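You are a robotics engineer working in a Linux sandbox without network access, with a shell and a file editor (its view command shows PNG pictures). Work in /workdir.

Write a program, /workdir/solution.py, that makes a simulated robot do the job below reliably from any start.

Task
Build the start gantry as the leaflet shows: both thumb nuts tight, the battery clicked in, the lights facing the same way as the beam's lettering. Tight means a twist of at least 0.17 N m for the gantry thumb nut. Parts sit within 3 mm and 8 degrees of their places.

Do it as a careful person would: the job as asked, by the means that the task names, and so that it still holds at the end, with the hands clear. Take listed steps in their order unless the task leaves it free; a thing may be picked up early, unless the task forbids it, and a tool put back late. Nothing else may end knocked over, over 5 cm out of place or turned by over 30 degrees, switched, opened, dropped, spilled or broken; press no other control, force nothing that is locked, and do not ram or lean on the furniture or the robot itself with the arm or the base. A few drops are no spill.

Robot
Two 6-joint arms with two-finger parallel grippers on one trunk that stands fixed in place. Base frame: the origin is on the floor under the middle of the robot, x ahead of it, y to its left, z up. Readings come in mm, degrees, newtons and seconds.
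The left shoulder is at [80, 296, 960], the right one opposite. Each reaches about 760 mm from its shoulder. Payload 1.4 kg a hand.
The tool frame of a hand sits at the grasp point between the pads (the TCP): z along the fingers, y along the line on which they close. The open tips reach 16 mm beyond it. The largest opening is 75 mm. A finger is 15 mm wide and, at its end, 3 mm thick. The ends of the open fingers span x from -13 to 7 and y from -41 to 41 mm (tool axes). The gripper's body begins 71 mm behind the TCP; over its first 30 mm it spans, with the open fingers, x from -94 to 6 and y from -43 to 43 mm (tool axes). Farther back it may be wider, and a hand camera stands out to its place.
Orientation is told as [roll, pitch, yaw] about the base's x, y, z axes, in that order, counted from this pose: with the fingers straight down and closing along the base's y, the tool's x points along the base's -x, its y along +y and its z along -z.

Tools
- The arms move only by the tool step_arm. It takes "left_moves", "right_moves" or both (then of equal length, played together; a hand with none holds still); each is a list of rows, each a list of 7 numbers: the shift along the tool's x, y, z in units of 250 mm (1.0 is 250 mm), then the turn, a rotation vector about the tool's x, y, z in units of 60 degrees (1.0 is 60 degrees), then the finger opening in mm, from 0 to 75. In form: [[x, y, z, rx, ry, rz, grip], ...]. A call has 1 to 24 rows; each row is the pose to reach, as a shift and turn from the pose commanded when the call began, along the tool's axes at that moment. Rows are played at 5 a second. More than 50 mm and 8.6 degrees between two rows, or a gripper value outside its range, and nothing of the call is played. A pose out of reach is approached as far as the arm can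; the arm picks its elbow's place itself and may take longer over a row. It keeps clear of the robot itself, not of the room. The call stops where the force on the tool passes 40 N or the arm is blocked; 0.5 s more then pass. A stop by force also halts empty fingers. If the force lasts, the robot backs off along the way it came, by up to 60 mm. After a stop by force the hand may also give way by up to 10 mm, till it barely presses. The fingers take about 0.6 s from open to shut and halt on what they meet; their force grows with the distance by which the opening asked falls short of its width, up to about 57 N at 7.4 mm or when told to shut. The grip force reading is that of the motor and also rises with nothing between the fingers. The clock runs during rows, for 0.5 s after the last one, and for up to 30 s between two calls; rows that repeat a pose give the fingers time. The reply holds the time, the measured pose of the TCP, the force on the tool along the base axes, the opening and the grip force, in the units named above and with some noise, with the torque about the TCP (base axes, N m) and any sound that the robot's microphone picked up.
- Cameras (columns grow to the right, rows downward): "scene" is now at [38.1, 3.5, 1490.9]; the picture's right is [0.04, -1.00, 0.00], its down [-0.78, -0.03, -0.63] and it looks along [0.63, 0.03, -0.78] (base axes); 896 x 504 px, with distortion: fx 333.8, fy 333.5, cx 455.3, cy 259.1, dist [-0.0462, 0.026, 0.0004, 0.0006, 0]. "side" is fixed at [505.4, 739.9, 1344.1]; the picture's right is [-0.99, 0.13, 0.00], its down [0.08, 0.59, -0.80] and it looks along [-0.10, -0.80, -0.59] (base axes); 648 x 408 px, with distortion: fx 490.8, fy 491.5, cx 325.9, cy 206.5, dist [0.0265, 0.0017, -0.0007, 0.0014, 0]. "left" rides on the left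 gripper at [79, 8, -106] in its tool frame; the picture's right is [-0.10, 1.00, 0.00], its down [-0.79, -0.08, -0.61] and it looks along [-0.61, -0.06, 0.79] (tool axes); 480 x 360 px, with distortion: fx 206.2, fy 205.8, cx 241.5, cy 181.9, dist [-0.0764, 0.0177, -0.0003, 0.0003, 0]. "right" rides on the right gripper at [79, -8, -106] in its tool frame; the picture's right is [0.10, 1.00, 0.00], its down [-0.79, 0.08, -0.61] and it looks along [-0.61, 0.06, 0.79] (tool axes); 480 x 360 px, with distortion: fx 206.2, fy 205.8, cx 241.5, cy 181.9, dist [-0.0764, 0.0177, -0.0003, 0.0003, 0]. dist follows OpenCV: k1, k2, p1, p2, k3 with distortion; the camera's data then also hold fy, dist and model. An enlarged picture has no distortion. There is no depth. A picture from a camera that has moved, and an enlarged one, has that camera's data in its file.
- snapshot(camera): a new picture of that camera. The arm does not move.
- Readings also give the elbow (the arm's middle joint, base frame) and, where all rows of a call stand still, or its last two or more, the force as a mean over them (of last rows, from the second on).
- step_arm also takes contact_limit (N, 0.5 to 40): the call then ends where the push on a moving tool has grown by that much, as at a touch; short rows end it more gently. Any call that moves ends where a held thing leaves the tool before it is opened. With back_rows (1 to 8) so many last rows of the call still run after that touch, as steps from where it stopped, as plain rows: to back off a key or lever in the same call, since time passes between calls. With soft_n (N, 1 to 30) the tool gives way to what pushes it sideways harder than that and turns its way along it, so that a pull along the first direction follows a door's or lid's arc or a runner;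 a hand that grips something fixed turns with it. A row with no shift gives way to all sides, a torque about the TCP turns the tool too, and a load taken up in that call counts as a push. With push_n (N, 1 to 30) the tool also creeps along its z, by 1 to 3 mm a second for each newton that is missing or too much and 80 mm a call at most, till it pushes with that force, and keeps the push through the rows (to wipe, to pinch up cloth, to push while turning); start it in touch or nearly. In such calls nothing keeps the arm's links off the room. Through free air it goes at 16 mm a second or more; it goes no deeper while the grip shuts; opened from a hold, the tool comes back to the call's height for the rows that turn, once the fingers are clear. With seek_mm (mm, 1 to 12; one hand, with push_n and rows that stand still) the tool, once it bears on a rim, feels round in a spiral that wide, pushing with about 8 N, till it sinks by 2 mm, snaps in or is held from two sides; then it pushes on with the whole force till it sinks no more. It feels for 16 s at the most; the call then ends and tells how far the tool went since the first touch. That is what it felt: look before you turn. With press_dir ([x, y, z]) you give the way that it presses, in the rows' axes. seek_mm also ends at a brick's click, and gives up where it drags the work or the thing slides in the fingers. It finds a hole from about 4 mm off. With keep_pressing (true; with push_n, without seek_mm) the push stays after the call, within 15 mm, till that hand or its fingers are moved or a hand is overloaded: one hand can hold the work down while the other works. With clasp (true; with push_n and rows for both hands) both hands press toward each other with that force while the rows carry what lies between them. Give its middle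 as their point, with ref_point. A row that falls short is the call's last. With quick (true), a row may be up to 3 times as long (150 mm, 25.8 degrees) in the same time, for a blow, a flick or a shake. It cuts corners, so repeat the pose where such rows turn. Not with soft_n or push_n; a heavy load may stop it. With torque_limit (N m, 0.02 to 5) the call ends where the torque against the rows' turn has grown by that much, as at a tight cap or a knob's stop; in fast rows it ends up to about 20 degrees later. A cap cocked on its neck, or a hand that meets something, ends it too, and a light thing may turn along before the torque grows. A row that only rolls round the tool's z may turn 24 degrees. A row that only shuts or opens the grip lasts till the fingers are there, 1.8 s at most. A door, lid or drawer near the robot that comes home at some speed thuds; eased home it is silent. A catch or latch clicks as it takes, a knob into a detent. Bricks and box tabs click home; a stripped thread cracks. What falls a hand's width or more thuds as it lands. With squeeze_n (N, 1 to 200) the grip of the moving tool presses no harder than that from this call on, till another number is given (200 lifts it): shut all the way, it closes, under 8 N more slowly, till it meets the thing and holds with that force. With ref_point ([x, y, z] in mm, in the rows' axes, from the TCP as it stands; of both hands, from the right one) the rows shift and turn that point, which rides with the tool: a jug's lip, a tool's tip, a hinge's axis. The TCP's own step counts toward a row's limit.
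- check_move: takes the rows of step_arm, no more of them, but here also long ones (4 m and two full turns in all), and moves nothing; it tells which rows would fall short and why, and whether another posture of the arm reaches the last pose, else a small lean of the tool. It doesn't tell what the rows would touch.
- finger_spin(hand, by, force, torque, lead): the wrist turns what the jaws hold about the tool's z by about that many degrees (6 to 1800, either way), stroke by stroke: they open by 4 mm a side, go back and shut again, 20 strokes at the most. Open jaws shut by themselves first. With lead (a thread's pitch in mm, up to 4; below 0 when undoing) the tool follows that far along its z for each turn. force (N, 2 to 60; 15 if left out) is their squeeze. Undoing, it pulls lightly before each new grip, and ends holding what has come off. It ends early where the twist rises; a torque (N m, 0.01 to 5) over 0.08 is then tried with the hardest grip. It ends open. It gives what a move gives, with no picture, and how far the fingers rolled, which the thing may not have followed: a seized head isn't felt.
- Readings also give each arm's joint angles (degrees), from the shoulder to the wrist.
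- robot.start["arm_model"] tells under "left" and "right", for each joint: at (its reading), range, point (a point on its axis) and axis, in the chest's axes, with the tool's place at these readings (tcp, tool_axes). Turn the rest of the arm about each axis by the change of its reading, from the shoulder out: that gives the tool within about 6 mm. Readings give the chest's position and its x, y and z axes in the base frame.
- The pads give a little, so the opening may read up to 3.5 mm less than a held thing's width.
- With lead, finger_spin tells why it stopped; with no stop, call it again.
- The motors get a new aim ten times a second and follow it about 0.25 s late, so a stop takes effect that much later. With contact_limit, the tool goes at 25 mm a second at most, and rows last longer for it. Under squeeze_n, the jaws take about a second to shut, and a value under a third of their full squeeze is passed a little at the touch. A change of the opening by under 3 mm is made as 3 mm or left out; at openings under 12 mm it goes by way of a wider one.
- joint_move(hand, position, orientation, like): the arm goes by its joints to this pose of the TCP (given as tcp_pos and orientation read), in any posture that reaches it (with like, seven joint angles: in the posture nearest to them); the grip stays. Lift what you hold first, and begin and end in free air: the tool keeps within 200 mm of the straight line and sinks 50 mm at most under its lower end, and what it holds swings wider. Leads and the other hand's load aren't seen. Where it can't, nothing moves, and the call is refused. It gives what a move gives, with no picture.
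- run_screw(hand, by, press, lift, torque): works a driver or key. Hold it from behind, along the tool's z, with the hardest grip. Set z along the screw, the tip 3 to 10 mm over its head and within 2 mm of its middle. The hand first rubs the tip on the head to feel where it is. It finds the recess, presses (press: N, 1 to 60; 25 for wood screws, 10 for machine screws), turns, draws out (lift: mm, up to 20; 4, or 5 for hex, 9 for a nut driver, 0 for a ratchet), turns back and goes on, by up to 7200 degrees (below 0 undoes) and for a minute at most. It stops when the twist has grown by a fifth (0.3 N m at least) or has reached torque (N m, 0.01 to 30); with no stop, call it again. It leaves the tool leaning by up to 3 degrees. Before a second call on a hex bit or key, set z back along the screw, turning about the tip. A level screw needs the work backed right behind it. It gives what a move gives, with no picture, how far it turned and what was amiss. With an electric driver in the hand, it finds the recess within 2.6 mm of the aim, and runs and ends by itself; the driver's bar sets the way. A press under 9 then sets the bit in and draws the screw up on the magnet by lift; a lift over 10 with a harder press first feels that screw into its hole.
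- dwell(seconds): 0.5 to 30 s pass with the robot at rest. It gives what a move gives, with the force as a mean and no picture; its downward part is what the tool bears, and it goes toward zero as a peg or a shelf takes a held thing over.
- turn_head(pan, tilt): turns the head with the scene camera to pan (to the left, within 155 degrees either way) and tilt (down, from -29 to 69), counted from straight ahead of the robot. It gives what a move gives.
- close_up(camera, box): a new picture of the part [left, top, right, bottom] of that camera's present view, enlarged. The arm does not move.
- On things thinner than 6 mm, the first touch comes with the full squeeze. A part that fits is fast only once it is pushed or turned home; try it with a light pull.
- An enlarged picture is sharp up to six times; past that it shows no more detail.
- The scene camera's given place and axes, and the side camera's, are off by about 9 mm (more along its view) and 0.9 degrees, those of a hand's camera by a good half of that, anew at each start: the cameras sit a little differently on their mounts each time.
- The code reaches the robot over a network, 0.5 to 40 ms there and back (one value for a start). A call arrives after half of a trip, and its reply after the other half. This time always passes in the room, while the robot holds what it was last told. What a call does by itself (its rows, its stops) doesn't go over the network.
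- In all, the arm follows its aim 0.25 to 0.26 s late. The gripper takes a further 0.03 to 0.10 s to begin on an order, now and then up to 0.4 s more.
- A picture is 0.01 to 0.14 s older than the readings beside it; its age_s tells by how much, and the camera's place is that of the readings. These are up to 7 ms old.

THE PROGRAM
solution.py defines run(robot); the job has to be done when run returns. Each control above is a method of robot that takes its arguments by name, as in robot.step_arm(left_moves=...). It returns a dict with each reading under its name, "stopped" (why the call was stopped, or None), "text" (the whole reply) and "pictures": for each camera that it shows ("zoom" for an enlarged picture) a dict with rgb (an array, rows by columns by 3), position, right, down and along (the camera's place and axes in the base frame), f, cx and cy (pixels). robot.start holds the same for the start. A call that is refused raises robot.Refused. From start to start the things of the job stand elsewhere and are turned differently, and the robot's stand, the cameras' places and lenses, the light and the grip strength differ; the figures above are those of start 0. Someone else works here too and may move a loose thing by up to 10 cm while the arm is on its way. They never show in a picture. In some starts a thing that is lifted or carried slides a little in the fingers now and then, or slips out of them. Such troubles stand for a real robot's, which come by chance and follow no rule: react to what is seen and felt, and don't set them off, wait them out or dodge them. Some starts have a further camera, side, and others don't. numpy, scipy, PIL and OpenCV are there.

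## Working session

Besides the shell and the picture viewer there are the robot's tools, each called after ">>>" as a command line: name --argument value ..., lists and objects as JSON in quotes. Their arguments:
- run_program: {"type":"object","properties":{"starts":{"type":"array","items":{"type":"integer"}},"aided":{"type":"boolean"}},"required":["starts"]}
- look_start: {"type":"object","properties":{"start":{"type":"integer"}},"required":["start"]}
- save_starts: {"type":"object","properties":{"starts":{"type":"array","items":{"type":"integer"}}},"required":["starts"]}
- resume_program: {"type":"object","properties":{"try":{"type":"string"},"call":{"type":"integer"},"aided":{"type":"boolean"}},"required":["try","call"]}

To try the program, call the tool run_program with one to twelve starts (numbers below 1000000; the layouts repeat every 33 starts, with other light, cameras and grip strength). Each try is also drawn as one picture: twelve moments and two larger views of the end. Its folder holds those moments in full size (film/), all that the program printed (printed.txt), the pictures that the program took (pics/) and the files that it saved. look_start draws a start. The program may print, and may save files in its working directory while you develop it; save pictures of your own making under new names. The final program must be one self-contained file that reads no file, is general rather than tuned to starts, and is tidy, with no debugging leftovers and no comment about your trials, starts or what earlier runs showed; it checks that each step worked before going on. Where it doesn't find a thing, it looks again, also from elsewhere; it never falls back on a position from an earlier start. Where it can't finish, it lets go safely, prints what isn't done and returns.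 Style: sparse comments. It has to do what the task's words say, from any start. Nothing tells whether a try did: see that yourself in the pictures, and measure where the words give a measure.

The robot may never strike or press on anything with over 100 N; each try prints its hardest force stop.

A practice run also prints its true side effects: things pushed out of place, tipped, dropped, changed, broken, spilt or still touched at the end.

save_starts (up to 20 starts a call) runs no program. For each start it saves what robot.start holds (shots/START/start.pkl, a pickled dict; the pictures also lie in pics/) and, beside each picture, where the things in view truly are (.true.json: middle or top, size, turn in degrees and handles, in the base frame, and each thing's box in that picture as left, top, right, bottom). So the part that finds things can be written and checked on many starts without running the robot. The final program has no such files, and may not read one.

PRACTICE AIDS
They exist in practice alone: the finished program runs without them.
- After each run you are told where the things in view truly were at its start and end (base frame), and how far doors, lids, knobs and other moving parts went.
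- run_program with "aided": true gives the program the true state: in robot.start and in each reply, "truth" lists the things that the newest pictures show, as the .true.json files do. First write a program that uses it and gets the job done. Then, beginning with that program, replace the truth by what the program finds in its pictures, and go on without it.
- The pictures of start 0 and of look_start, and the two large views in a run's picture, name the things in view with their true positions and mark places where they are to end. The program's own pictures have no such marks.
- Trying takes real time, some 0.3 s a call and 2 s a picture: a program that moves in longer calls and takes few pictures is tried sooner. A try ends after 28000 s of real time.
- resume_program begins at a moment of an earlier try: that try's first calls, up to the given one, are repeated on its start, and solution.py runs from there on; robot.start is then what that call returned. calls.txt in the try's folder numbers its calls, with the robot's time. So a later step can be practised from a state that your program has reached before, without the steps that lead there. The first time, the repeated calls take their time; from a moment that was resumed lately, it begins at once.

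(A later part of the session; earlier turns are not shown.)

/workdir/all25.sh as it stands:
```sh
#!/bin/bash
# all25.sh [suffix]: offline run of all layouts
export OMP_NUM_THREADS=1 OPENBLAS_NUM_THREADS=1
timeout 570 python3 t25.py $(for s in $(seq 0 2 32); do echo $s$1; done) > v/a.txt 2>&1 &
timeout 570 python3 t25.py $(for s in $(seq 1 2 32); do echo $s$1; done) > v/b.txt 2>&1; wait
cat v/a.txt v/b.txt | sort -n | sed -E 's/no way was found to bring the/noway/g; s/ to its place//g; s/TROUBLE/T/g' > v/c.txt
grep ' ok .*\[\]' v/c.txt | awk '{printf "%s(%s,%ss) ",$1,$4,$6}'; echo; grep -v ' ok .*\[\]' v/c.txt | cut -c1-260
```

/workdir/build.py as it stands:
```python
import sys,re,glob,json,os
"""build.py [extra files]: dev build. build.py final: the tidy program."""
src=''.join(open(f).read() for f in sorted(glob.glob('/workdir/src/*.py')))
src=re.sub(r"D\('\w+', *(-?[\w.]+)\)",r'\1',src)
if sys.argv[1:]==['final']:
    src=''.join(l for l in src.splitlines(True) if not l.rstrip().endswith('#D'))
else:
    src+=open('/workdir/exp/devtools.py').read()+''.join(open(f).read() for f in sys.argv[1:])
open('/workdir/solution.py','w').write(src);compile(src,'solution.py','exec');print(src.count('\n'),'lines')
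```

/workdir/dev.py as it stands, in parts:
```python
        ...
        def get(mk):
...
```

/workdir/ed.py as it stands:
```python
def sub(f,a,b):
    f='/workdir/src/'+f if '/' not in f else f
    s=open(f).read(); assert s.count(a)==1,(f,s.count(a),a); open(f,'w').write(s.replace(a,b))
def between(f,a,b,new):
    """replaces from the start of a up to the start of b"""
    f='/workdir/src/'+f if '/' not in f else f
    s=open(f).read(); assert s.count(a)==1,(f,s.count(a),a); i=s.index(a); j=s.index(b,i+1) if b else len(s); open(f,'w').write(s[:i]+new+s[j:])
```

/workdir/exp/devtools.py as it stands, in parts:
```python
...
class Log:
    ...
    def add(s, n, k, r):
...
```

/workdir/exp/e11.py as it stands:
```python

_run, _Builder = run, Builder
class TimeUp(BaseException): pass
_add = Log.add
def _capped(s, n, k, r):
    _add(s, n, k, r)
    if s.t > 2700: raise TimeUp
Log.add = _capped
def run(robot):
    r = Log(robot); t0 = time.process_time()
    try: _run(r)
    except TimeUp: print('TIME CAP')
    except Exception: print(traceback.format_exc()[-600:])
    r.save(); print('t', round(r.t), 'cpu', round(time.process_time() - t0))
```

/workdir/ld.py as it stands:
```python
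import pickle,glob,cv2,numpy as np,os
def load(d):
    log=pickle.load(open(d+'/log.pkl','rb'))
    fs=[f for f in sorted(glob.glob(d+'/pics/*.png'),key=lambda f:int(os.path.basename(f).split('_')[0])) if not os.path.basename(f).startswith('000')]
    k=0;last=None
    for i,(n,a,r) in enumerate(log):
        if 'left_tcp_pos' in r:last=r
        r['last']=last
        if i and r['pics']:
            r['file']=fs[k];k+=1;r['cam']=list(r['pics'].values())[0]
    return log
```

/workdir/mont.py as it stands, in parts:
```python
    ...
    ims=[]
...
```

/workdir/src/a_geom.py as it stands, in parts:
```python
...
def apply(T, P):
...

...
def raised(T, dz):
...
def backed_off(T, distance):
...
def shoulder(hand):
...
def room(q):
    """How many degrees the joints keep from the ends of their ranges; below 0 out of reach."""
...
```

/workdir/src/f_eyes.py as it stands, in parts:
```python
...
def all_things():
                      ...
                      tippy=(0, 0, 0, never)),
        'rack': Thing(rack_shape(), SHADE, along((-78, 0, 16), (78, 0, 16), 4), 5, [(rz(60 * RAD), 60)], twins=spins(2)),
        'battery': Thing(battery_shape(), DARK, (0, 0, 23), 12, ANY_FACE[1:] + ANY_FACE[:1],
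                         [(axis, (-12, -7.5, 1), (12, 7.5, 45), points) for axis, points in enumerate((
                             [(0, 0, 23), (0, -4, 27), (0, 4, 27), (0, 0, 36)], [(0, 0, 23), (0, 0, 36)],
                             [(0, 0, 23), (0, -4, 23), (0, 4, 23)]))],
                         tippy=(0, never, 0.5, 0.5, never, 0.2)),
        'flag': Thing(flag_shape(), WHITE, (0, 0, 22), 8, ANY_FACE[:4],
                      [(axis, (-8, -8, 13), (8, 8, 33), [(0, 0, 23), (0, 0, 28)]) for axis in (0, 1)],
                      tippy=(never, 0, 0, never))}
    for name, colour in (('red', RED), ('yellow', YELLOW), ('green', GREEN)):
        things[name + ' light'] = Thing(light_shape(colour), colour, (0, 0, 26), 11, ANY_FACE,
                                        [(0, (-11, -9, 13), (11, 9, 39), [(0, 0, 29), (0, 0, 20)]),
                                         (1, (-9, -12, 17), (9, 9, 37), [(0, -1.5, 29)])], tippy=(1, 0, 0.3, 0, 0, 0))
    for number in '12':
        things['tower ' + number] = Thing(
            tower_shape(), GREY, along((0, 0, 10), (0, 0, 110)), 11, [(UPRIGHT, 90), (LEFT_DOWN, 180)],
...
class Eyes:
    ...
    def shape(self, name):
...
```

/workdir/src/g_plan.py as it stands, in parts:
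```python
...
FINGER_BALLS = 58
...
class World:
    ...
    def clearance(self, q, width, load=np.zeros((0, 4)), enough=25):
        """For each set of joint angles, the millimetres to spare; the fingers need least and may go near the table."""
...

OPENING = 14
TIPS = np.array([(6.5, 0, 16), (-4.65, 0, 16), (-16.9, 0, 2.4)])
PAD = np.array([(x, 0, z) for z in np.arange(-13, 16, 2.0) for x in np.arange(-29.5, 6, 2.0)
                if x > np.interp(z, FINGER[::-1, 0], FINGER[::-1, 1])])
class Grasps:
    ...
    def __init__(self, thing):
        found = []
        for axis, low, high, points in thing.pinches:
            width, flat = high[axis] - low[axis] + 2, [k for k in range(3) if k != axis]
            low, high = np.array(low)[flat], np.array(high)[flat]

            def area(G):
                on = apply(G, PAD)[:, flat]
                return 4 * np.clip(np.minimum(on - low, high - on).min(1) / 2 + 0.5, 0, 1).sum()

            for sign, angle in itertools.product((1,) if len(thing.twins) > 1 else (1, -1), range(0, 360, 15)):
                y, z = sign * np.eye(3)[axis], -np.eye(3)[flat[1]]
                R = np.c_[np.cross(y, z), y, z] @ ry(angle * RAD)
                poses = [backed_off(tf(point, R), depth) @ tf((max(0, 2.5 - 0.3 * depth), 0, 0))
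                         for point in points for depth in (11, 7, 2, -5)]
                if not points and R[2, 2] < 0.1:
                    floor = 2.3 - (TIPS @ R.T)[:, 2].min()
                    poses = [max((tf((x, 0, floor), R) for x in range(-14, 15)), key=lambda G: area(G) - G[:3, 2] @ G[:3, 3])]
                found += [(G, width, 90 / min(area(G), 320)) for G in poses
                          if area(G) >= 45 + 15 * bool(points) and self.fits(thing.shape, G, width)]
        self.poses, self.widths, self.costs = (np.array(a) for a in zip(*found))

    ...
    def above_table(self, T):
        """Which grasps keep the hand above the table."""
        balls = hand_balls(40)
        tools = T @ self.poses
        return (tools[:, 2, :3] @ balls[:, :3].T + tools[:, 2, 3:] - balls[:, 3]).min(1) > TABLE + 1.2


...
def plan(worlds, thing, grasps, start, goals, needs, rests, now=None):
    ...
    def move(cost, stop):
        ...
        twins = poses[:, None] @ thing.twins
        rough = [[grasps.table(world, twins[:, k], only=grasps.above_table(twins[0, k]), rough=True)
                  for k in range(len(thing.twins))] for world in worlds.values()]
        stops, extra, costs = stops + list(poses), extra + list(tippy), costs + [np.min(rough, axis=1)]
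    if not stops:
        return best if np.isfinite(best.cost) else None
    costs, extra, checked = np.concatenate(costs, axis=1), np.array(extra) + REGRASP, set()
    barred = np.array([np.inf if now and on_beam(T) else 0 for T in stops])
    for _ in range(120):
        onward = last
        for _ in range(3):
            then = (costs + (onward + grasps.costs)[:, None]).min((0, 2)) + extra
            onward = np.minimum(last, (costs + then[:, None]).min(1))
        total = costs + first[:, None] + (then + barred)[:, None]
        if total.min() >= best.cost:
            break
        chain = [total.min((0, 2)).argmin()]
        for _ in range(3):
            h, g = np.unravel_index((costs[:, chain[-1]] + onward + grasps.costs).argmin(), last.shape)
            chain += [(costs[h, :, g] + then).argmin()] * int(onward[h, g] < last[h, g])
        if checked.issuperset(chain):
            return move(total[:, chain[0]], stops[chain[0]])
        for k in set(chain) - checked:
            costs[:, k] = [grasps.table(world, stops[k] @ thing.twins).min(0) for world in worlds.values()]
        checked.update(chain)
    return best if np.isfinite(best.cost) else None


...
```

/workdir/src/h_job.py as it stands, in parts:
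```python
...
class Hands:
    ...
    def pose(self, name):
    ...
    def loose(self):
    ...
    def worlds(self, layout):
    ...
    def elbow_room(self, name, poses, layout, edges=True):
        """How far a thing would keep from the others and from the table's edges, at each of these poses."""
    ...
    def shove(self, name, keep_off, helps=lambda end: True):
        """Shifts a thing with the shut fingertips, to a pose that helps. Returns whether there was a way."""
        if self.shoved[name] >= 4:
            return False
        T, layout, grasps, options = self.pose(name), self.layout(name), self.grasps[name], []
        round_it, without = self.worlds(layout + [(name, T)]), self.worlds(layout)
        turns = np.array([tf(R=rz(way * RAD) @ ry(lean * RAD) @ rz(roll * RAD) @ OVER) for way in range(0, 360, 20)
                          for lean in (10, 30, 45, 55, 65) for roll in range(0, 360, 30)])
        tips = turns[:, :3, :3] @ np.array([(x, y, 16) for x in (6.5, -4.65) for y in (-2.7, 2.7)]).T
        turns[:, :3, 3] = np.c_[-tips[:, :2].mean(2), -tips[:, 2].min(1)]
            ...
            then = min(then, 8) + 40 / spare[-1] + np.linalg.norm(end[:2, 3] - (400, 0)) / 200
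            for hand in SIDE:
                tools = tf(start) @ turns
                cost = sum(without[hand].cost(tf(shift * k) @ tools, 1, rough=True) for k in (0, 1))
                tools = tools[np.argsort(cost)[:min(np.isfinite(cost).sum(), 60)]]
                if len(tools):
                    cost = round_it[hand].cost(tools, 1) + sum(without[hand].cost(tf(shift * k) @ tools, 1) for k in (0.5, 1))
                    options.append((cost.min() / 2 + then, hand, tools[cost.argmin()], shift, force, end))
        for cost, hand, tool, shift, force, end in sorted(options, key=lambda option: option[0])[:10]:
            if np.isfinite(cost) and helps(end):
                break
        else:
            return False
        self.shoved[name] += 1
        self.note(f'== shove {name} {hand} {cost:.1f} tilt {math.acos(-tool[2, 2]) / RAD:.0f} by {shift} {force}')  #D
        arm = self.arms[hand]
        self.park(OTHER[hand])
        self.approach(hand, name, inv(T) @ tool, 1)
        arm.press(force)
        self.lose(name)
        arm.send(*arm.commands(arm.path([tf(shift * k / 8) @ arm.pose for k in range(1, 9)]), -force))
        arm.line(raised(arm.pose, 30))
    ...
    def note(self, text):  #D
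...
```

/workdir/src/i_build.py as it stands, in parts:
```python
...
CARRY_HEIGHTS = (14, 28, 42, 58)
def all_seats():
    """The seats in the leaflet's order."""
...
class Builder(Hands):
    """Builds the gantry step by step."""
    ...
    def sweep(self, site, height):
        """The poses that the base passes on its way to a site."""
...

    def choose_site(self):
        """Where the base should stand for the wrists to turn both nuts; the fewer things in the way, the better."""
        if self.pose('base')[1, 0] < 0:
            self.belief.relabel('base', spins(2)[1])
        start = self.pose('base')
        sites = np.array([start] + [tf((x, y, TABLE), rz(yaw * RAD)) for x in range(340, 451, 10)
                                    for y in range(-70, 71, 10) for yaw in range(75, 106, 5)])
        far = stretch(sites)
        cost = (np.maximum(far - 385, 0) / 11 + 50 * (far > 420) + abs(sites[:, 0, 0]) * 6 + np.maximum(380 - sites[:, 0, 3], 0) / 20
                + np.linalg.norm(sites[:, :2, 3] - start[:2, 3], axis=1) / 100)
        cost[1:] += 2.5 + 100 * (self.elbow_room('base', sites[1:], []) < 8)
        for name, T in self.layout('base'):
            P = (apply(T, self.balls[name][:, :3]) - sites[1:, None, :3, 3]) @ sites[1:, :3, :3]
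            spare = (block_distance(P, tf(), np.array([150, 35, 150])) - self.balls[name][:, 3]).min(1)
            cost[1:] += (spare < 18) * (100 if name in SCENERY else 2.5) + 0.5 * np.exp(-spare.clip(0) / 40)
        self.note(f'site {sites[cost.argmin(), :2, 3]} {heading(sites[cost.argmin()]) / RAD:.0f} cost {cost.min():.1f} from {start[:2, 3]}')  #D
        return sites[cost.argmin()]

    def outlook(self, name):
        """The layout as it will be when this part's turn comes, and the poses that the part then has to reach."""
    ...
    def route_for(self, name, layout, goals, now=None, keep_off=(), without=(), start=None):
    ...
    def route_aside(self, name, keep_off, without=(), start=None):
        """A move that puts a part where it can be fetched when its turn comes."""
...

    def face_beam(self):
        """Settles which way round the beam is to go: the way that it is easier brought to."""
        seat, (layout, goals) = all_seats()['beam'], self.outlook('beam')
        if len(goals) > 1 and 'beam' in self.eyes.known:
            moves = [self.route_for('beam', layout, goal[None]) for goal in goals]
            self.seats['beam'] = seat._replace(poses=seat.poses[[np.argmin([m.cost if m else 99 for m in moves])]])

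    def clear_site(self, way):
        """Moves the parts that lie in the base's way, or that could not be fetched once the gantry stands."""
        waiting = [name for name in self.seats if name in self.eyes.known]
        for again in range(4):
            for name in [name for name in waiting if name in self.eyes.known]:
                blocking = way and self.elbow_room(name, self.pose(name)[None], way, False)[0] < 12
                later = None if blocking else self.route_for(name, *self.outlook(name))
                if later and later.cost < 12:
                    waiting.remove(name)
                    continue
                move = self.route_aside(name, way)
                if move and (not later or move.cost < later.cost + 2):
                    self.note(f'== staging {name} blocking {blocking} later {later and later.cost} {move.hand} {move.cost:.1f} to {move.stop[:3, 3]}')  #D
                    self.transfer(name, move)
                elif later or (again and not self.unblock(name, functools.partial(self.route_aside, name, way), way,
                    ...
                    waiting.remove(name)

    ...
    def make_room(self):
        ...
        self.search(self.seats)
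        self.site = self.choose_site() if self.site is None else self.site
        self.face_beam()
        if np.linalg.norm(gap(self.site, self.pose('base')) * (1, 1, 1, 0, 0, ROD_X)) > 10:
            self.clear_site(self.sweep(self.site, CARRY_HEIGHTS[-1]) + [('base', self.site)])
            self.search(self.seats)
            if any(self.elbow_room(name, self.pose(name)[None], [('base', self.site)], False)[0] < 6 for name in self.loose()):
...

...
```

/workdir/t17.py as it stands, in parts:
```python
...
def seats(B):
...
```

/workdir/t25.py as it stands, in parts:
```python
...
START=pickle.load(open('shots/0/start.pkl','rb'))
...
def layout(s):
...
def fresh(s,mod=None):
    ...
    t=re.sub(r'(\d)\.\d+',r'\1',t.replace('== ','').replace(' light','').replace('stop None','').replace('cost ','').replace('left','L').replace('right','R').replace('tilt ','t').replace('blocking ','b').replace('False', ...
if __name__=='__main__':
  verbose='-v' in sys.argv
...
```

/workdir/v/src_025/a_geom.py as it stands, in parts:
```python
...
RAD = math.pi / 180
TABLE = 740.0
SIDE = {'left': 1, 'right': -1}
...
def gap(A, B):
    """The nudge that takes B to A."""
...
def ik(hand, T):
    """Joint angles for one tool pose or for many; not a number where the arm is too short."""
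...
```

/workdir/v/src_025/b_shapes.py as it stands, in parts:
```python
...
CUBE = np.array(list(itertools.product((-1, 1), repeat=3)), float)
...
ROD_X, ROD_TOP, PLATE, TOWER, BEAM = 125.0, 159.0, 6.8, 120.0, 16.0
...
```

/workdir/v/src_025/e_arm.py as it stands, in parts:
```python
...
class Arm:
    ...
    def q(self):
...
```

```bash
cd /workdir && cat > t39.py <<'E'
from t25 import *
s,n,h=int(sys.argv[1]),sys.argv[2],sys.argv[3]
j=fresh(s);T=j.pose(n);g=j.grasps[n];w=j.worlds([])[h];seen=set()
def desc(G): return (round(math.degrees(math.acos(np.clip(-G[2,2],-1,1)))),round(math.degrees(math.atan2(G[1,2],G[0,2]))) if G[2,2]>-.999 else 0,round(math.degrees(math.atan2(-G[1,0],-G[0,0]))))
for G,wd in zip(g.poses,g.widths):
    d=desc(T@G)
    if d[0]>62 or d in seen: continue
    seen.add(d);q=ik(h,np.array([T@G,backed_off(T@G,40),raised(T@G,30)]))
    print(d,'room',room(q).round(),(q[0]/RAD).round(),'clear',w.clearance(q,wd+14).round(1) if room(q).min()>-50 else '')
E
python3 t39.py 15 flag right
```

```text
(15, -13, 167) room [-54. -54. -54.] [  -1.   50.   -4.   29.   -3. -168.] clear 
(30, -13, 167) room [-55. -54. -55.] [   0.   46.   16.   -1.   -6. -169.] clear 
(45, -13, 167) room [-56. -55. -56.] [   1.   49.   27.  -30.  -10. -170.] clear 
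(60, -13, 167) room [-58. -58. -58.] [   2.   59.   31.  -59.  -13. -172.] clear 
(60, 167, 167) room [-99. -99. -99.] [  -5.   nan   nan   nan    7. -176.] clear 
(15, 167, -13) room [-99. -99. -99.] [-4. nan nan nan  2.  8.] clear 
(30, 167, -13) room [-99. -99. -99.] [-5. nan nan nan  4.  7.] clear 
(45, 167, -13) room [-99. -99. -99.] [-5. nan nan nan  5.  6.] clear 
(60, 167, -13) room [-99. -99. -99.] [-5. nan nan nan  7.  4.] clear 
(60, -13, -13) room [43. 41. 48.] [  0.  47.  25. -41. -11.   7.] clear [-18.4   1.6  11.6]
(0, 0, -103) room [-99. -99. -99.] [-8. nan nan nan  0. 95.] clear 
(15, 77, -103) room [ 10. -99. -99.] [-12.  79. -64.  74.  15.  91.] clear 
(45, 77, -103) room [-99. -99. -99.] [-20.  nan  nan  nan  45.  81.] clear 
(60, 77, -103) room [-99. -99. -99.] [-22.  nan  nan  nan  59.  73.] clear 
(60, -103, -103) room [-99. -99. -99.] [ 10.  nan  nan  nan -53. 130.] clear 
(45, -103, -103) room [-99. -99. -99.] [  6.  nan  nan  nan -42. 117.] clear 
(30, -103, -103) room [-99. -99. -99.] [  2.  nan  nan  nan -29. 107.] clear 
(15, -103, -103) room [-99. -99. -99.] [ -3.  nan  nan  nan -15. 101.] clear 
(0, 0, 77) room [-99. -99. -99.] [  2.  nan  nan  nan  -0. -75.] clear 
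(15, -103, 77) room [-99. -99. -99.] [  6.  nan  nan  nan -14. -70.] clear 
(30, -103, 77) room [-99. -99. -99.] [ 10.  nan  nan  nan -28. -64.] clear 
(45, -103, 77) room [-99. -99. -99.] [ 12.  nan  nan  nan -40. -56.] clear 
(60, -103, 77) room [-99. -99. -99.] [ 14.  nan  nan  nan -51. -45.] clear 
(60, 77, 77) room [-99. -99. -99.] [-17.  nan  nan  nan  60. -98.] clear 
(45, 77, 77) room [ 10. -99. -99.] [-13.  80. -64.  74.  45. -90.] clear 
(30, 77, 77) room [ 10. -99. -99.] [ -8.  78. -64.  74.  30. -85.] clear 
(15, 77, 77) room [-99. -99. -99.] [ -3.  nan  nan  nan  15. -80.] clear 
```

```bash
cd /workdir && python3 - <<'E'
from ed import sub,between
f='src/f_eyes.py'
sub(f,"""[(axis, (-8, -8, 13), (8, 8, 33), [(0, 0, 23), (0, 0, 28)]) for axis in (0, 1)],""","""[(axis, (-8, -8, 13), (8, 8, 33), [(0, 0, 23), (0, 0, 28)] + edge)
                       for axis, edge in enumerate(([(0, y, 30) for y in (-5, -3, 3, 5)], []))],""")
f='src/g_plan.py'
sub(f,"""            for sign, angle in itertools.product((1,) if len(thing.twins) > 1 else (1, -1), range(0, 360, 15)):""","""            for sign, angle in itertools.product((1,) if len(thing.twins) > 1 else (1, -1), ANGLES):""")
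sub(f,"OPENING = 14\n","OPENING = 14\nANGLES = [quarter + angle for quarter in range(0, 360, 90) for angle in (0, 15, 30, 38, 45, 52, 60, 75)]\n")
E
python3 t39.py 15 flag right | grep -E '^\([456][0-9], -13, -13'; cat > t40.py <<'E'
from t25 import *
j=fresh(15);T=j.pose('flag');g=j.grasps['flag'];w=j.worlds([])['right']
for G,wd,c in zip(g.poses,g.widths,g.costs):
    W=T@G;t=math.degrees(math.acos(-W[2,2]))
    if 20<t<58 and W[0,2]>.3 and W[0,0]<0: 
        q=ik('right',np.array([W,backed_off(W,40),raised(W,30)]));print(round(t),G[:3,3].round(1),round(c,2),w.clearance(q,wd+14).round(1))
print({n:len(g.poses) for n,g in j.grasps.items()})
E
python3 t40.py
```

```text
(60, -13, -13) room [43. 41. 48.] [  0.  47.  25. -41. -11.   7.] clear [-18.4   1.6  11.6]
(52, -13, -13) room [59. 50. 59.] [ -0.  44.  19. -24. -10.   8.] clear [10.5 25.  25. ]
52 [  0.  -13.7  36.8] 1.22 [10.5 25.  25. ]
{'beam': 158, 'battery': 2304, 'flag': 1599, 'red light': 768, 'yellow light': 768, 'green light': 768, 'tower 1': 305, 'tower 2': 305, 'nut 1': 17, 'nut 2': 17}
```

```bash
cd /workdir && python3 - <<'E'
from ed import sub,between
f='src/i_build.py'
between(f,"    def face_beam(self):","    def clear_site",'''    def face_beam(self):
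        """Settles which way round the beam is to go: the way in which it and the parts on it are easier brought."""
        seat, efforts = all_seats()['beam'], []
        names = [name for name in self.loose() if name == 'beam' or self.seats[name].parent == 'beam']
        for S in seat.poses:
            self.seats['beam'] = seat._replace(poses=S[None])
            moves = [self.route_for(name, *self.outlook(name)) for name in names]
            efforts.append(sum(move.cost if move else 25 for move in moves))
        self.seats['beam'] = seat._replace(poses=seat.poses[[np.argmin(efforts)]])
        self.note(f'site beam {np.array(efforts)}')  #D

''')
sub(f,"""        self.site = self.choose_site() if self.site is None else self.site
        self.face_beam()
""","""        if self.site is None:
            self.site = self.choose_site()
            self.face_beam()
""")
f='src/h_job.py'
sub(f,"""        for cost, hand, tool, shift, force, end in sorted(options, key=lambda option: option[0])[:10]:
            if np.isfinite(cost) and helps(end):
                break
        else:
            return False
""","""        options = sorted((option for option in options if np.isfinite(option[0])), key=lambda option: option[0])
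        if not options:
            return False
        cost, hand, tool, shift, force, _ = next((option for option in options[:8] if helps(option[-1])), options[0])
""")
sub(f,'"""Shifts a thing with the shut fingertips, to a pose that helps. Returns whether there was a way."""','"""Shifts a thing with the shut fingertips, if possible to a pose that helps. Returns whether there was a way."""')
E
./all25.sh
```

```text
1(14,26s) 2(14,12s) 5(14,31s) 6(16,22s) 7(12,14s) 8(14,19s) 9(12,10s) 10(15,22s) 11(16,19s) 13(14,10s) 14(15,16s) 15(16,19s) 16(13,10s) 17(11,11s) 18(14,17s) 19(14,16s) 20(11,8s) 22(13,14s) 23(15,16s) 25(13,22s) 26(13,11s) 27(14,17s) 28(12,10s) 29(12,10s) 30(13,20s) 31(15,24s) 32(14,29s) 
0 ok picks 17 cpu 18 ['leaving battery None', 'shove battery L 14 t45 by [ 0 45 0.] 4', 'shove battery L 6 t55 by [-73 42 0 ] 4']
3 ok picks 16 cpu 12 ['leaving nut 2 None', 'shove nut 2 L 13 t55 by [-38 22 0 ] 4']
4 FAIL the place for the base is not clear picks 1 cpu 227 ['leaving beam None', 'T the place for the base is not clear']
12 ok picks 15 cpu 51 ['leaving yellow None', 'shove yellow R 4 t10 by [-45 -1 -0] 0']
21 FAIL noway tower 1 picks 1 cpu 14 ['leaving tower 1 None', 'shove tower 1 L 12 t45 by [ 8 -45 0 ] 0', 'T noway tower 1']
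24 ok picks 18 cpu 22 ['leaving beam None', 'leaving nut 1 None', 'shove beam L 4 t30 by [-73 42 0 ] 4', 'shove nut 1 L 5 t55 by [-73 42 0 ] 4']
```

```bash
cd /workdir && cat > t41.py <<'E'
"""top view of a layout: t41.py START.. -> v/m.png"""
from t25 import *
def top(j,extra=()):
    im=np.full((330,560,3),235,np.uint8)
    def px(P): return np.c_[280-P[:,1]*.5,(800-P[:,0])*.5].astype(np.int32)
    for n,T in j.layout()+list(extra):
        for B,h in j.things[n].shape.blocks: cv2.polylines(im,[cv2.convexHull(px(apply(T@B,h*CUBE)))],True,(0,0,255) if any(T is e[1] for e in extra) else (0,0,0))
        u,v=px(apply(T,[j.things[n].shape.centre]))[0];cv2.putText(im,n[:3]+n[-1]*(n[-1] in '12'),(int(u)+6,int(v)),0,.35,(200,0,0))
    for h in SIDE: cv2.circle(im,tuple(px(shoulder(h)[None])[0].tolist()),250,(0,160,0))
    return im
if __name__=='__main__':
    ims=[]
    for a in sys.argv[1:]:
        j=fresh(*map(int,a.split(':')));j.site=j.choose_site();ims.append(top(j,[('base',j.site)]));cv2.putText(ims[-1],a,(5,15),0,.5,(0,0,0))
    ims+=[ims[0]*0]*(len(ims)%2);cv2.imwrite('v/m.png',np.vstack([np.hstack(ims[i:i+2]) for i in range(0,len(ims),2)]))
E
python3 t41.py 4 21 0 24; timeout 100 python3 t25.py -v 21 12 | cut -c1-500
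```

```text
21 FAIL no way was found to bring the tower 1 to its place picks 1 cpu 16 ['site [340 10.] 85 8 from [612 -7.]', 'site beam [37 29]', 'leaving tower 1 None', 'shove tower 1 L 12 t45 by [ 8 -45 0 ] 0', 'TROUBLE no way was found to bring the tower 1 to its place']
12 ok picks 15 cpu 50 ['site [390 20.] 90 7 from [482 33]', 'site beam [62 65]', 'staging beam b1 later None L 6 to [440 320 740.]', 'leaving yellow None', 'shove yellow R 4 t10 by [-45 -1 -0] 0', 'tower 1: L 2 t29', 'tower 2: L 1 t45', 'beam: L 2 t15', 'nut 1: L 2 t15', 'screw L 234', 'nut 2: R 2 t15', 'screw R 242', 'battery: L 6 t45 stop [520 180 740.]', 'battery: L 2 t30', 'red: R 1 t30', 'green: R 1 t30', 'yellow: R 9 t15 stop [521 -80 752 ]', 'yellow: L 6 t45 stop [518 180 740 ]', 'yellow:
```

View /workdir/v/m.png

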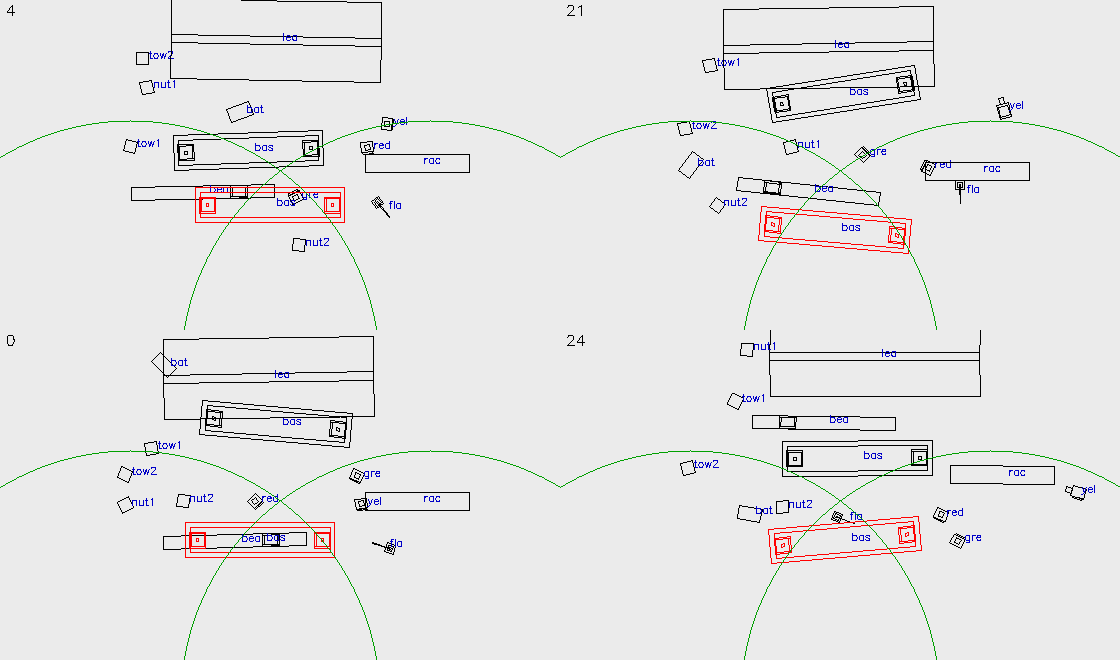

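```bash
cd /workdir && grep -l "layout{" t*.py; ls runs/*_start21/ck*make_room* runs/*_start0/ck*make_room* runs/*_start24/ck*make_room* 2>/dev/null; python3 - <<'E'
from dev import *
for s in (0,21,24,1,7,12,3):
    th,table=pickle.load(open(f'v/layout{s}.pkl','rb'))
    t=[t for t in json.load(open(glob.glob(f'shots/{s}/**/*scene.true.json',recursive=True)[0])) if 'leaf' in str(t.get('name',''))] if 0 else json.load(open(glob.glob(f'shots/{s}/**/*scene.true.json',recursive=True)[0]))
    t=[x for x in (t if isinstance(t,list) else t['things']) if 'leaf' in x['name']]
    print(s,th['leaflet'][:3,3].round(),'table',table[:2,3].round(),{k:v for k,v in t[0].items() if k not in('box','name')} if t else None)
    for f in sorted(glob.glob(f'runs/*_start{s}/ck*make_room*'))[-1:]:
        c=pickle.load(open(f,'rb'));print('    run',f[5:8],c['belief']['local'].get('leaflet',np.eye(4))[:3,3].round())
E
```

```text
t16.py
t25.py
t26.py
0 [625.  21. 740.] table [ 793. -589.] None
21 [625.  21. 740.] table [ 793. -589.] None
24 [667. -71. 740.] table [ 846. -643.] None
1 [675.  87. 740.] table [ 837. -589.] None
    run 024 [673.  71. 740.]
7 [591. -63. 740.] table [ 762. -588.] {'centre': [653.0, -31.0, 883.0], 'size': [420.0, 145.0, 287.0], 'yaw': -91.0, 'tilt': 0, 'foot_top_z': [740.0, 1027.0]}
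    run 016 [591. -63. 740.]
12 [622.  -4. 741.] table [ 796. -588.] {'centre': [701.0, -8.0, 883.0], 'size': [420.0, 145.0, 287.0], 'yaw': -90.0, 'tilt': 0, 'foot_top_z': [740.0, 1027.0]}
    run 024 [643. -40. 740.]
3 [695.  32. 740.] table [ 847. -604.] None
    run 024 [686.  49. 740.]
```

```bash
cd /workdir && cat t26.py | cut -c1-220; python3 - <<'E'
import cv2,glob,numpy as np
fs=[sorted(glob.glob(f'runs/024_start{s}/f*leaflet.jpg'))[-1] for s in (12,1,3,6)]
ims=[cv2.resize(cv2.imread(f),(600,338)) for f in fs]
cv2.imwrite('v/m.png',np.vstack([np.hstack(ims[:2]),np.hstack(ims[2:])]))
E
```

```text
"""layouts from the shots' truth for the starts that have no cached one"""
from dev import *
things=all_things();rel=[]
for s in (1,2,3,6,10,11,12,13,14,18,20,24,27,31):
    th,t=pickle.load(open(f'v/layout{s}.pkl','rb'));rel.append([*t[:2,3],heading(t)/RAD]+[v for n in('rack','leaflet') for v in ((*(inv(t)@th[n])[:2,3],heading(inv(t)@th[n])/RAD) if n in th else (np.nan,)*3)])
    if len(th)<13: print(s,'lacks',set(things)-set(th))
rel=np.array(rel);print(np.nanmean(rel,0),np.nanstd(rel,0));m=np.nanmedian(rel,0)
N={'gantry base':'base','gantry beam':'beam','truss tower':'tower','gantry thumb nut':'nut','block battery':'battery','red start light':'red light','yellow start light':'yellow light','green start light':'green light','c
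for s in range(33):
    if s in (1,2,3,6,7,10,11,12,13,14,18,20,24,27,31): continue
    tr={}
    for f in glob.glob(f'shots/{s}/pics/*.true.json'):
        for t in json.load(open(f))['things']: tr[(t['name'],tuple(t['centre']))]=t
    table=tf((m[0],m[1],TABLE),rz(m[2]*RAD));th={}
    for t in tr.values():
        n=N.get(t['name'])
        if n=='leaflet':
            L=tf((*t['centre'][:2],TABLE),rz(t['yaw']*RAD))@tf((0,-62,0));th[n]=L
            continue
        if not n: continue
        if n in('tower','nut'): n+=' 2' if n+' 1' in th else ' 1'
        R=things[n].rests[0][0] if not(t['tilt']>20 and n!='battery') else things[n].rests[1+s%3][0]
        th[n]=resting(things[n].shape,rz(t['yaw']*RAD)@R,t['centre'])
    if 'leaflet' in th: table[0,3]=th['leaflet'][0,3]-m[6]
    else: th['leaflet']=table@tf((m[6],m[7],0),rz(m[8]*RAD))
    th['rack']=table@tf((m[3],m[4],0),rz(m[5]*RAD))
    print(s,'lacks',set(things)-set(th));pickle.dump((th,table),open(f'v/layout{s}.pkl','wb'))
```

View /workdir/v/m.png

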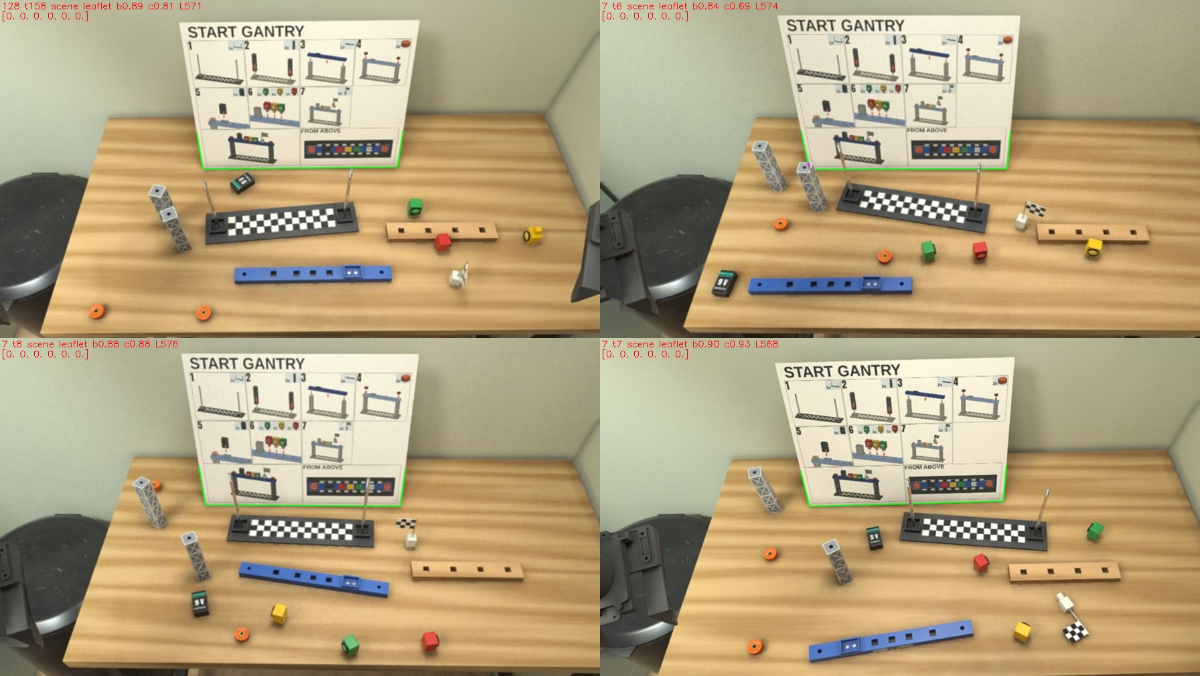

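```bash
cd /workdir && cat > t42.py <<'E'
from t25 import *
for s in range(33):
    th,table=layout(s);j=fresh(s);k=0
    while min(j.elbow_room(n,T[None],[('leaflet',th['leaflet'])],False)[0]-(18 if n=='base' else 8) for n,T in th.items() if n not in('leaflet','rack'))<0:
        th['leaflet'][0,3]+=5;table[0,3]+=5;k+=5
    if k: print(s,k,end='; ');pickle.dump((th,table),open(f'v/layout{s}.pkl','wb'))
E
python3 t42.py; echo; cat > t43.py <<'E'
from t25 import *
j=fresh(int(sys.argv[1]));j.site=j.choose_site();seat=all_seats()['beam']
for S in seat.poses:
    j.seats['beam']=seat._replace(poses=S[None]);out=[]
    for n in j.loose():
        if n=='beam' or j.seats[n].parent=='beam':
            t=time.time();m=j.route_for(n,*j.outlook(n));out.append(f'{n[:4]} {m and round(m.cost,1)} ({time.time()-t:.1f}s)')
    way=j.sweep(j.site,58)+[('base',j.site)];m=j.route_aside('beam',way)
    print(out,'aside',m and (round(m.cost,1),m.stop[:2,3]))
E
python3 t43.py 4; python3 t43.py 12
```

```text
0 60; 21 65; 23 5; 
['beam None (0.0s)', 'red  2.1 (0.0s)', 'yell 1.6 (0.0s)', 'gree None (0.0s)', 'flag 7.2 (0.3s)', 'batt 9.7 (1.7s)'] aside (np.float64(6.1), array([480., 380.]))
['beam None (0.0s)', 'red  1.8 (0.0s)', 'yell 5.7 (0.2s)', 'gree 6.6 (0.2s)', 'flag 1.7 (0.0s)', 'batt 9.6 (2.5s)'] aside None
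['beam None (0.0s)', 'batt 6.4 (0.5s)', 'flag 3.0 (0.0s)', 'red  1.5 (0.0s)', 'yell None (3.3s)', 'gree 1.4 (0.0s)'] aside (np.float64(6.2), array([440., 320.]))
['beam None (0.0s)', 'batt 5.6 (0.5s)', 'flag 1.6 (0.0s)', 'red  5.9 (0.2s)', 'yell None (3.5s)', 'gree 1.9 (0.0s)'] aside (np.float64(6.7), array([ 560., -360.]))
```

```bash
cd /workdir && python3 - <<'E'
from ed import sub,between
f='src/i_build.py'
sub(f,"""            moves = [self.route_for(name, *self.outlook(name)) for name in names]
            efforts.append(sum(move.cost if move else 25 for move in moves))
""","""            moves = {name: self.route_for(name, *self.outlook(name)) or self.route_aside(name, self.way()) for name in names}
            efforts.append(sum(move.cost if move else 60 if name == 'beam' else 25 for name, move in moves.items()))
""")
sub(f,"""    def choose_site(self):""",'''    def way(self):
        """The room that the base needs to get to its site; none if it is there."""
        there = np.linalg.norm(gap(self.site, self.pose('base')) * (1, 1, 1, 0, 0, ROD_X)) < 10
        return [] if there else self.sweep(self.site, CARRY_HEIGHTS[-1]) + [('base', self.site)]

    def choose_site(self):''')
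sub(f,"""        if np.linalg.norm(gap(self.site, self.pose('base')) * (1, 1, 1, 0, 0, ROD_X)) > 10:
            self.clear_site(self.sweep(self.site, CARRY_HEIGHTS[-1]) + [('base', self.site)])
""","""        if self.way():
            self.clear_site(self.way())
""")
sub('src/g_plan.py',"        checked.update(chain)\n","        checked.update(chain)\n        globals().get('DBG', []).append((round(total.min(), 1), chain))  #D\n")
E
cat > t44.py <<'E'
from t25 import *
import dev;dev.DBG=[]
j=fresh(*map(int,sys.argv[1].split(':')));j.site=j.choose_site();j.seats['beam']=j.seats['beam']._replace(poses=j.seats['beam'].poses[[int(sys.argv[3])]])
n=sys.argv[2];m=j.route_for(n,*j.outlook(n));print(m and m.cost,len(dev.DBG),[(float(a),[int(x) for x in b]) for a,b in dev.DBG[::8]])
E
python3 t44.py 12 'yellow light' 0
```

```text
None 120 [(5.9, [682]), (9.0, [771, 540]), (9.3, [772, 546]), (10.2, [785, 455]), (10.8, [162, 5]), (12.6, [734, 144, 92]), (12.9, [759, 548, 457]), (13.0, [598, 868]), (13.1, [862, 363, 66]), (13.2, [854, 695, 119]), (13.3, [795, 369, 68]), (13.4, [830, 533, 560]), (13.4, [854, 690, 134]), (13.5, [854, 611, 134]), (13.6, [746, 154, 869])]
```

```bash
cd /workdir && python3 - <<'E'
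from ed import sub,between
f='src/g_plan.py'
sub(f,"""        tools = T @ self.poses
        return (tools[:, 2, :3] @ balls[:, :3].T + tools[:, 2, 3:] - balls[:, 3]).min(1) > TABLE + 1.2
""","""        tools, radii = T @ self.poses, balls[:, 3] + 3.5 * (np.arange(len(balls)) >= FINGER_BALLS)
        return (tools[:, 2, :3] @ balls[:, :3].T + tools[:, 2, 3:] - radii).min(1) > TABLE + 1.3
""")
sub(f,"for _ in range(120):","for _ in range(250):")
E
python3 t44.py 12 'yellow light' 0; ./all25.sh
```

```text
13.984731832910308 18 [(13.0, [790, 147, 78]), (13.6, [734, 285, 89]), (13.9, [734, 144, 104])]
1(14,30s) 2(14,12s) 4(15,19s) 5(14,34s) 6(16,23s) 7(12,15s) 8(14,16s) 9(12,10s) 10(15,17s) 11(16,22s) 12(15,17s) 13(14,11s) 14(15,19s) 15(16,24s) 16(13,13s) 17(11,6s) 18(14,16s) 19(14,21s) 20(11,8s) 21(15,25s) 22(13,13s) 23(15,23s) 25(13,18s) 26(13,15s) 27(14,16s) 28(12,9s) 29(12,9s) 30(13,20s) 31(15,21s) 32(14,24s) 
0 ok picks 16 cpu 18 ['leaving battery None', 'shove battery L 5 t55 by [-42 73 0 ] 4']
3 ok picks 16 cpu 12 ['leaving nut 2 None', 'shove nut 2 L 13 t55 by [-38 22 0 ] 4']
24 ok picks 18 cpu 24 ['leaving beam None', 'leaving nut 1 None', 'shove beam L 4 t30 by [-73 42 0 ] 4', 'shove nut 1 L 5 t55 by [-73 42 0 ] 4']
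```

```bash
cd /workdir && python3 build.py exp/e11.py && cp -r src v/src_026
```

```text
2903 lines
```

>>> run_program --starts '[33,45,36,39]'

```text
start 33: the program ran to its end; ended at 1437 s after 1216 calls; force stops 0; side effects: none; picture: runs/026_start33/film.png
truly, at the start (base frame, mm): gantry base middle [612.0, 8.0, 820.0], turned 85.0 degrees; gantry beam middle [378.0, 90.0, 751.0], turned 92.0 degrees; truss tower middle [563.0, 257.0, 800.0], turned -83.0 degrees; truss tower middle [511.0, 310.0, 800.0], turned -111.0 degrees; red start light middle [457.0, 49.0, 760.0], turned -46.0 degrees; yellow start light middle [451.0, -163.0, 760.0], turned -83.0 degrees; green start light middle [507.0, -154.0, 760.0], turned -112.0 degrees; chequered flag middle [367.0, -207.0, 784.0], turned 73.0 degrees; gantry thumb nut middle [450.0, 309.0, 746.0], turned -62.0 degrees; gantry thumb nut middle [458.0, 193.0, 746.0], turned -8.0 degrees; block battery middle [730.0, 232.0, 749.0], turned -46.0 degrees
truly, at the end (base frame, mm): gantry base middle [388.0, 28.0, 820.0], turned 89.0 degrees; gantry beam middle [387.0, 28.0, 878.0], turned 89.0 degrees; truss tower middle [389.0, 153.0, 807.0], turned -90.0 degrees; truss tower middle [387.0, -96.0, 807.0], turned 180.0 degrees; red start light middle [388.0, -2.0, 891.0], turned 89.0 degrees; yellow start light middle [389.0, 28.0, 891.0], turned 90.0 degrees; green start light middle [389.0, 59.0, 891.0], turned 89.0 degrees; chequered flag middle [388.0, 115.0, 915.0], turned 90.0 degrees; gantry thumb nut middle [389.0, 153.0, 889.0], turned -135.0 degrees; gantry thumb nut middle [387.0, -97.0, 889.0], turned -43.0 degrees; block battery middle [387.0, -43.0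, 906.0], turned -91.0 degrees
truly, parts that move: pedal bin lid turns from 0 (shut) to 94 (open) degrees: -0 at the start, -0 to -0 on the way, -0 at the end
The gantry is built.
t 1436 cpu 89

start 45: the program ran to its end; ended at 1507 s after 1309 calls; force stops 1, the hardest at 40 N; side effects: none; picture: runs/026_start45/film.png
truly, at the start (base frame, mm): gantry base middle [492.0, 30.0, 820.0], turned -85.0 degrees; gantry beam middle [377.0, -29.0, 751.0], turned 90.0 degrees; truss tower middle [490.0, 246.0, 800.0], turned -105.0 degrees; truss tower middle [442.0, 217.0, 800.0], turned -64.0 degrees; red start light middle [433.0, -275.0, 760.0], turned 6.0 degrees; yellow start light middle [452.0, -451.0, 760.0], turned 2.0 degrees; green start light middle [512.0, -233.0, 760.0], turned -93.0 degrees; chequered flag middle [349.0, -281.0, 784.0], turned 163.0 degrees; gantry thumb nut middle [310.0, 351.0, 746.0], turned 122.0 degrees; gantry thumb nut middle [306.0, 163.0, 746.0], turned 65.0 degrees; block battery middle [586.0, 113.0, 749.0], turned -141.0 degrees; start gantry leaflet middle [701.0, -8.0, 883.0], turned -90.0 degrees
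truly, at the end (base frame, mm): gantry base middle [399.0, 22.0, 820.0], turned -87.0 degrees; gantry beam middle [399.0, 22.0, 878.0], turned 93.0 degrees; truss tower middle [393.0, 147.0, 807.0], turned -87.0 degrees; truss tower middle [405.0, -102.0, 807.0], turned -87.0 degrees; red start light middle [401.0, -9.0, 891.0], turned 93.0 degrees; yellow start light middle [400.0, 22.0, 891.0], turned 92.0 degrees; green start light middle [398.0, 52.0, 891.0], turned 94.0 degrees; chequered flag middle [395.0, 107.0, 915.0], turned 92.0 degrees; gantry thumb nut middle [392.0, 147.0, 889.0], turned -2.0 degrees; gantry thumb nut middle [405.0, -103.0, 889.0], turned 69.0 degrees; block battery middle [402.0, -50.0, 906.0], turned 93.0 degrees
truly, parts that move: pedal bin lid turns from 0 (shut) to 94 (open) degrees: -0 at the start, -0 to -0 on the way, -0 at the end
The gantry is built.
t 1506 cpu 95

start 36: the program ran to its end; ended at 1170 s after 1007 calls; force stops 0; side effects: none; picture: runs/026_start36/film.png
truly, at the start (base frame, mm): gantry base middle [616.0, 41.0, 820.0], turned 87.0 degrees; gantry beam middle [493.0, 15.0, 751.0], turned 81.0 degrees; truss tower middle [504.0, 228.0, 800.0], turned -63.0 degrees; truss tower middle [636.0, 341.0, 800.0], turned -119.0 degrees; red start light middle [357.0, -188.0, 760.0], turned 9.0 degrees; yellow start light middle [409.0, 73.0, 760.0], turned 163.0 degrees; green start light middle [348.0, -50.0, 760.0], turned -151.0 degrees; chequered flag middle [580.0, -165.0, 784.0], turned 86.0 degrees; gantry thumb nut middle [375.0, 138.0, 746.0], turned -32.0 degrees; gantry thumb nut middle [737.0, 370.0, 746.0], turned -128.0 degrees; block battery middle [437.0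, 222.0, 749.0], turned 104.0 degrees
truly, at the end (base frame, mm): gantry base middle [432.0, 15.0, 820.0], turned 84.0 degrees; gantry beam middle [432.0, 15.0, 878.0], turned 84.0 degrees; truss tower middle [446.0, 139.0, 807.0], turned -96.0 degrees; truss tower middle [418.0, -110.0, 807.0], turned -96.0 degrees; red start light middle [357.0, -188.0, 760.0], turned 9.0 degrees; yellow start light middle [415.0, -424.0, 760.0], turned 29.0 degrees; green start light middle [348.0, -50.0, 760.0], turned -151.0 degrees; chequered flag middle [580.0, -165.0, 784.0], turned 86.0 degrees; gantry thumb nut middle [419.0, -109.0, 889.0], turned 23.0 degrees; gantry thumb nut middle [445.0, 139.0, 889.0], turned 154.0 degrees; block battery middle [429.0, 277.0, 749.0], turned 180.0 degrees
truly, parts that move: pedal bin lid turns from 0 (shut) to 94 (open) degrees: -0 at the start, -0 to -0 on the way, -0 at the end
Could not go on: the battery does not lie as expected.
Not done: battery, red light, green light, yellow light, flag.
t 1170 cpu 105

start 39: the program ran to its end; ended at 1434 s after 1296 calls; force stops 0; side effects: none; picture: runs/026_start39/film.png
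truly, at the start (base frame, mm): gantry base middle [518.0, -63.0, 820.0], turned -96.0 degrees; gantry beam middle [289.0, 94.0, 751.0], turned -82.0 degrees; truss tower middle [419.0, 193.0, 800.0], turned -61.0 degrees; truss tower middle [591.0, 362.0, 800.0], turned -74.0 degrees; red start light middle [431.0, -72.0, 760.0], turned 27.0 degrees; yellow start light middle [295.0, -133.0, 760.0], turned 60.0 degrees; green start light middle [499.0, -303.0, 760.0], turned 137.0 degrees; chequered flag middle [324.0, -220.0, 749.0], turned 118.0 degrees; gantry thumb nut middle [283.0, 334.0, 746.0], turned -65.0 degrees; gantry thumb nut middle [471.0, 345.0, 746.0], turned 171.0 degrees; block battery middle [504.0, 140.0, 749.0], turned 103.0 degrees; start gantry leaflet middle [665.0, 78.0, 883.0], turned -90.0 degrees
truly, at the end (base frame, mm): gantry base middle [353.0, 62.0, 820.0], turned -91.0 degrees; gantry beam middle [353.0, 63.0, 878.0], turned 89.0 degrees; truss tower middle [355.0, 187.0, 807.0], turned -1.0 degrees; truss tower middle [351.0, -62.0, 807.0], turned 179.0 degrees; red start light middle [431.0, -72.0, 760.0], turned 27.0 degrees; yellow start light middle [295.0, -133.0, 760.0], turned 60.0 degrees; green start light middle [499.0, -303.0, 760.0], turned 137.0 degrees; chequered flag middle [324.0, -220.0, 749.0], turned 118.0 degrees; gantry thumb nut middle [351.0, -63.0, 889.0], turned -82.0 degrees; gantry thumb nut middle [355.0, 187.0, 889.0], turned 103.0 degrees; block battery middle [308.0, 390.0, 749.0], turned -149.0 degrees
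truly, parts that move: pedal bin lid turns from 0 (shut) to 94 (open) degrees: -0 at the start, -0 to -0 on the way, -0 at the end
Could not go on: the battery does not lie as expected.
Not done: battery, red light, green light, yellow light, flag.
t 1434 cpu 236
```

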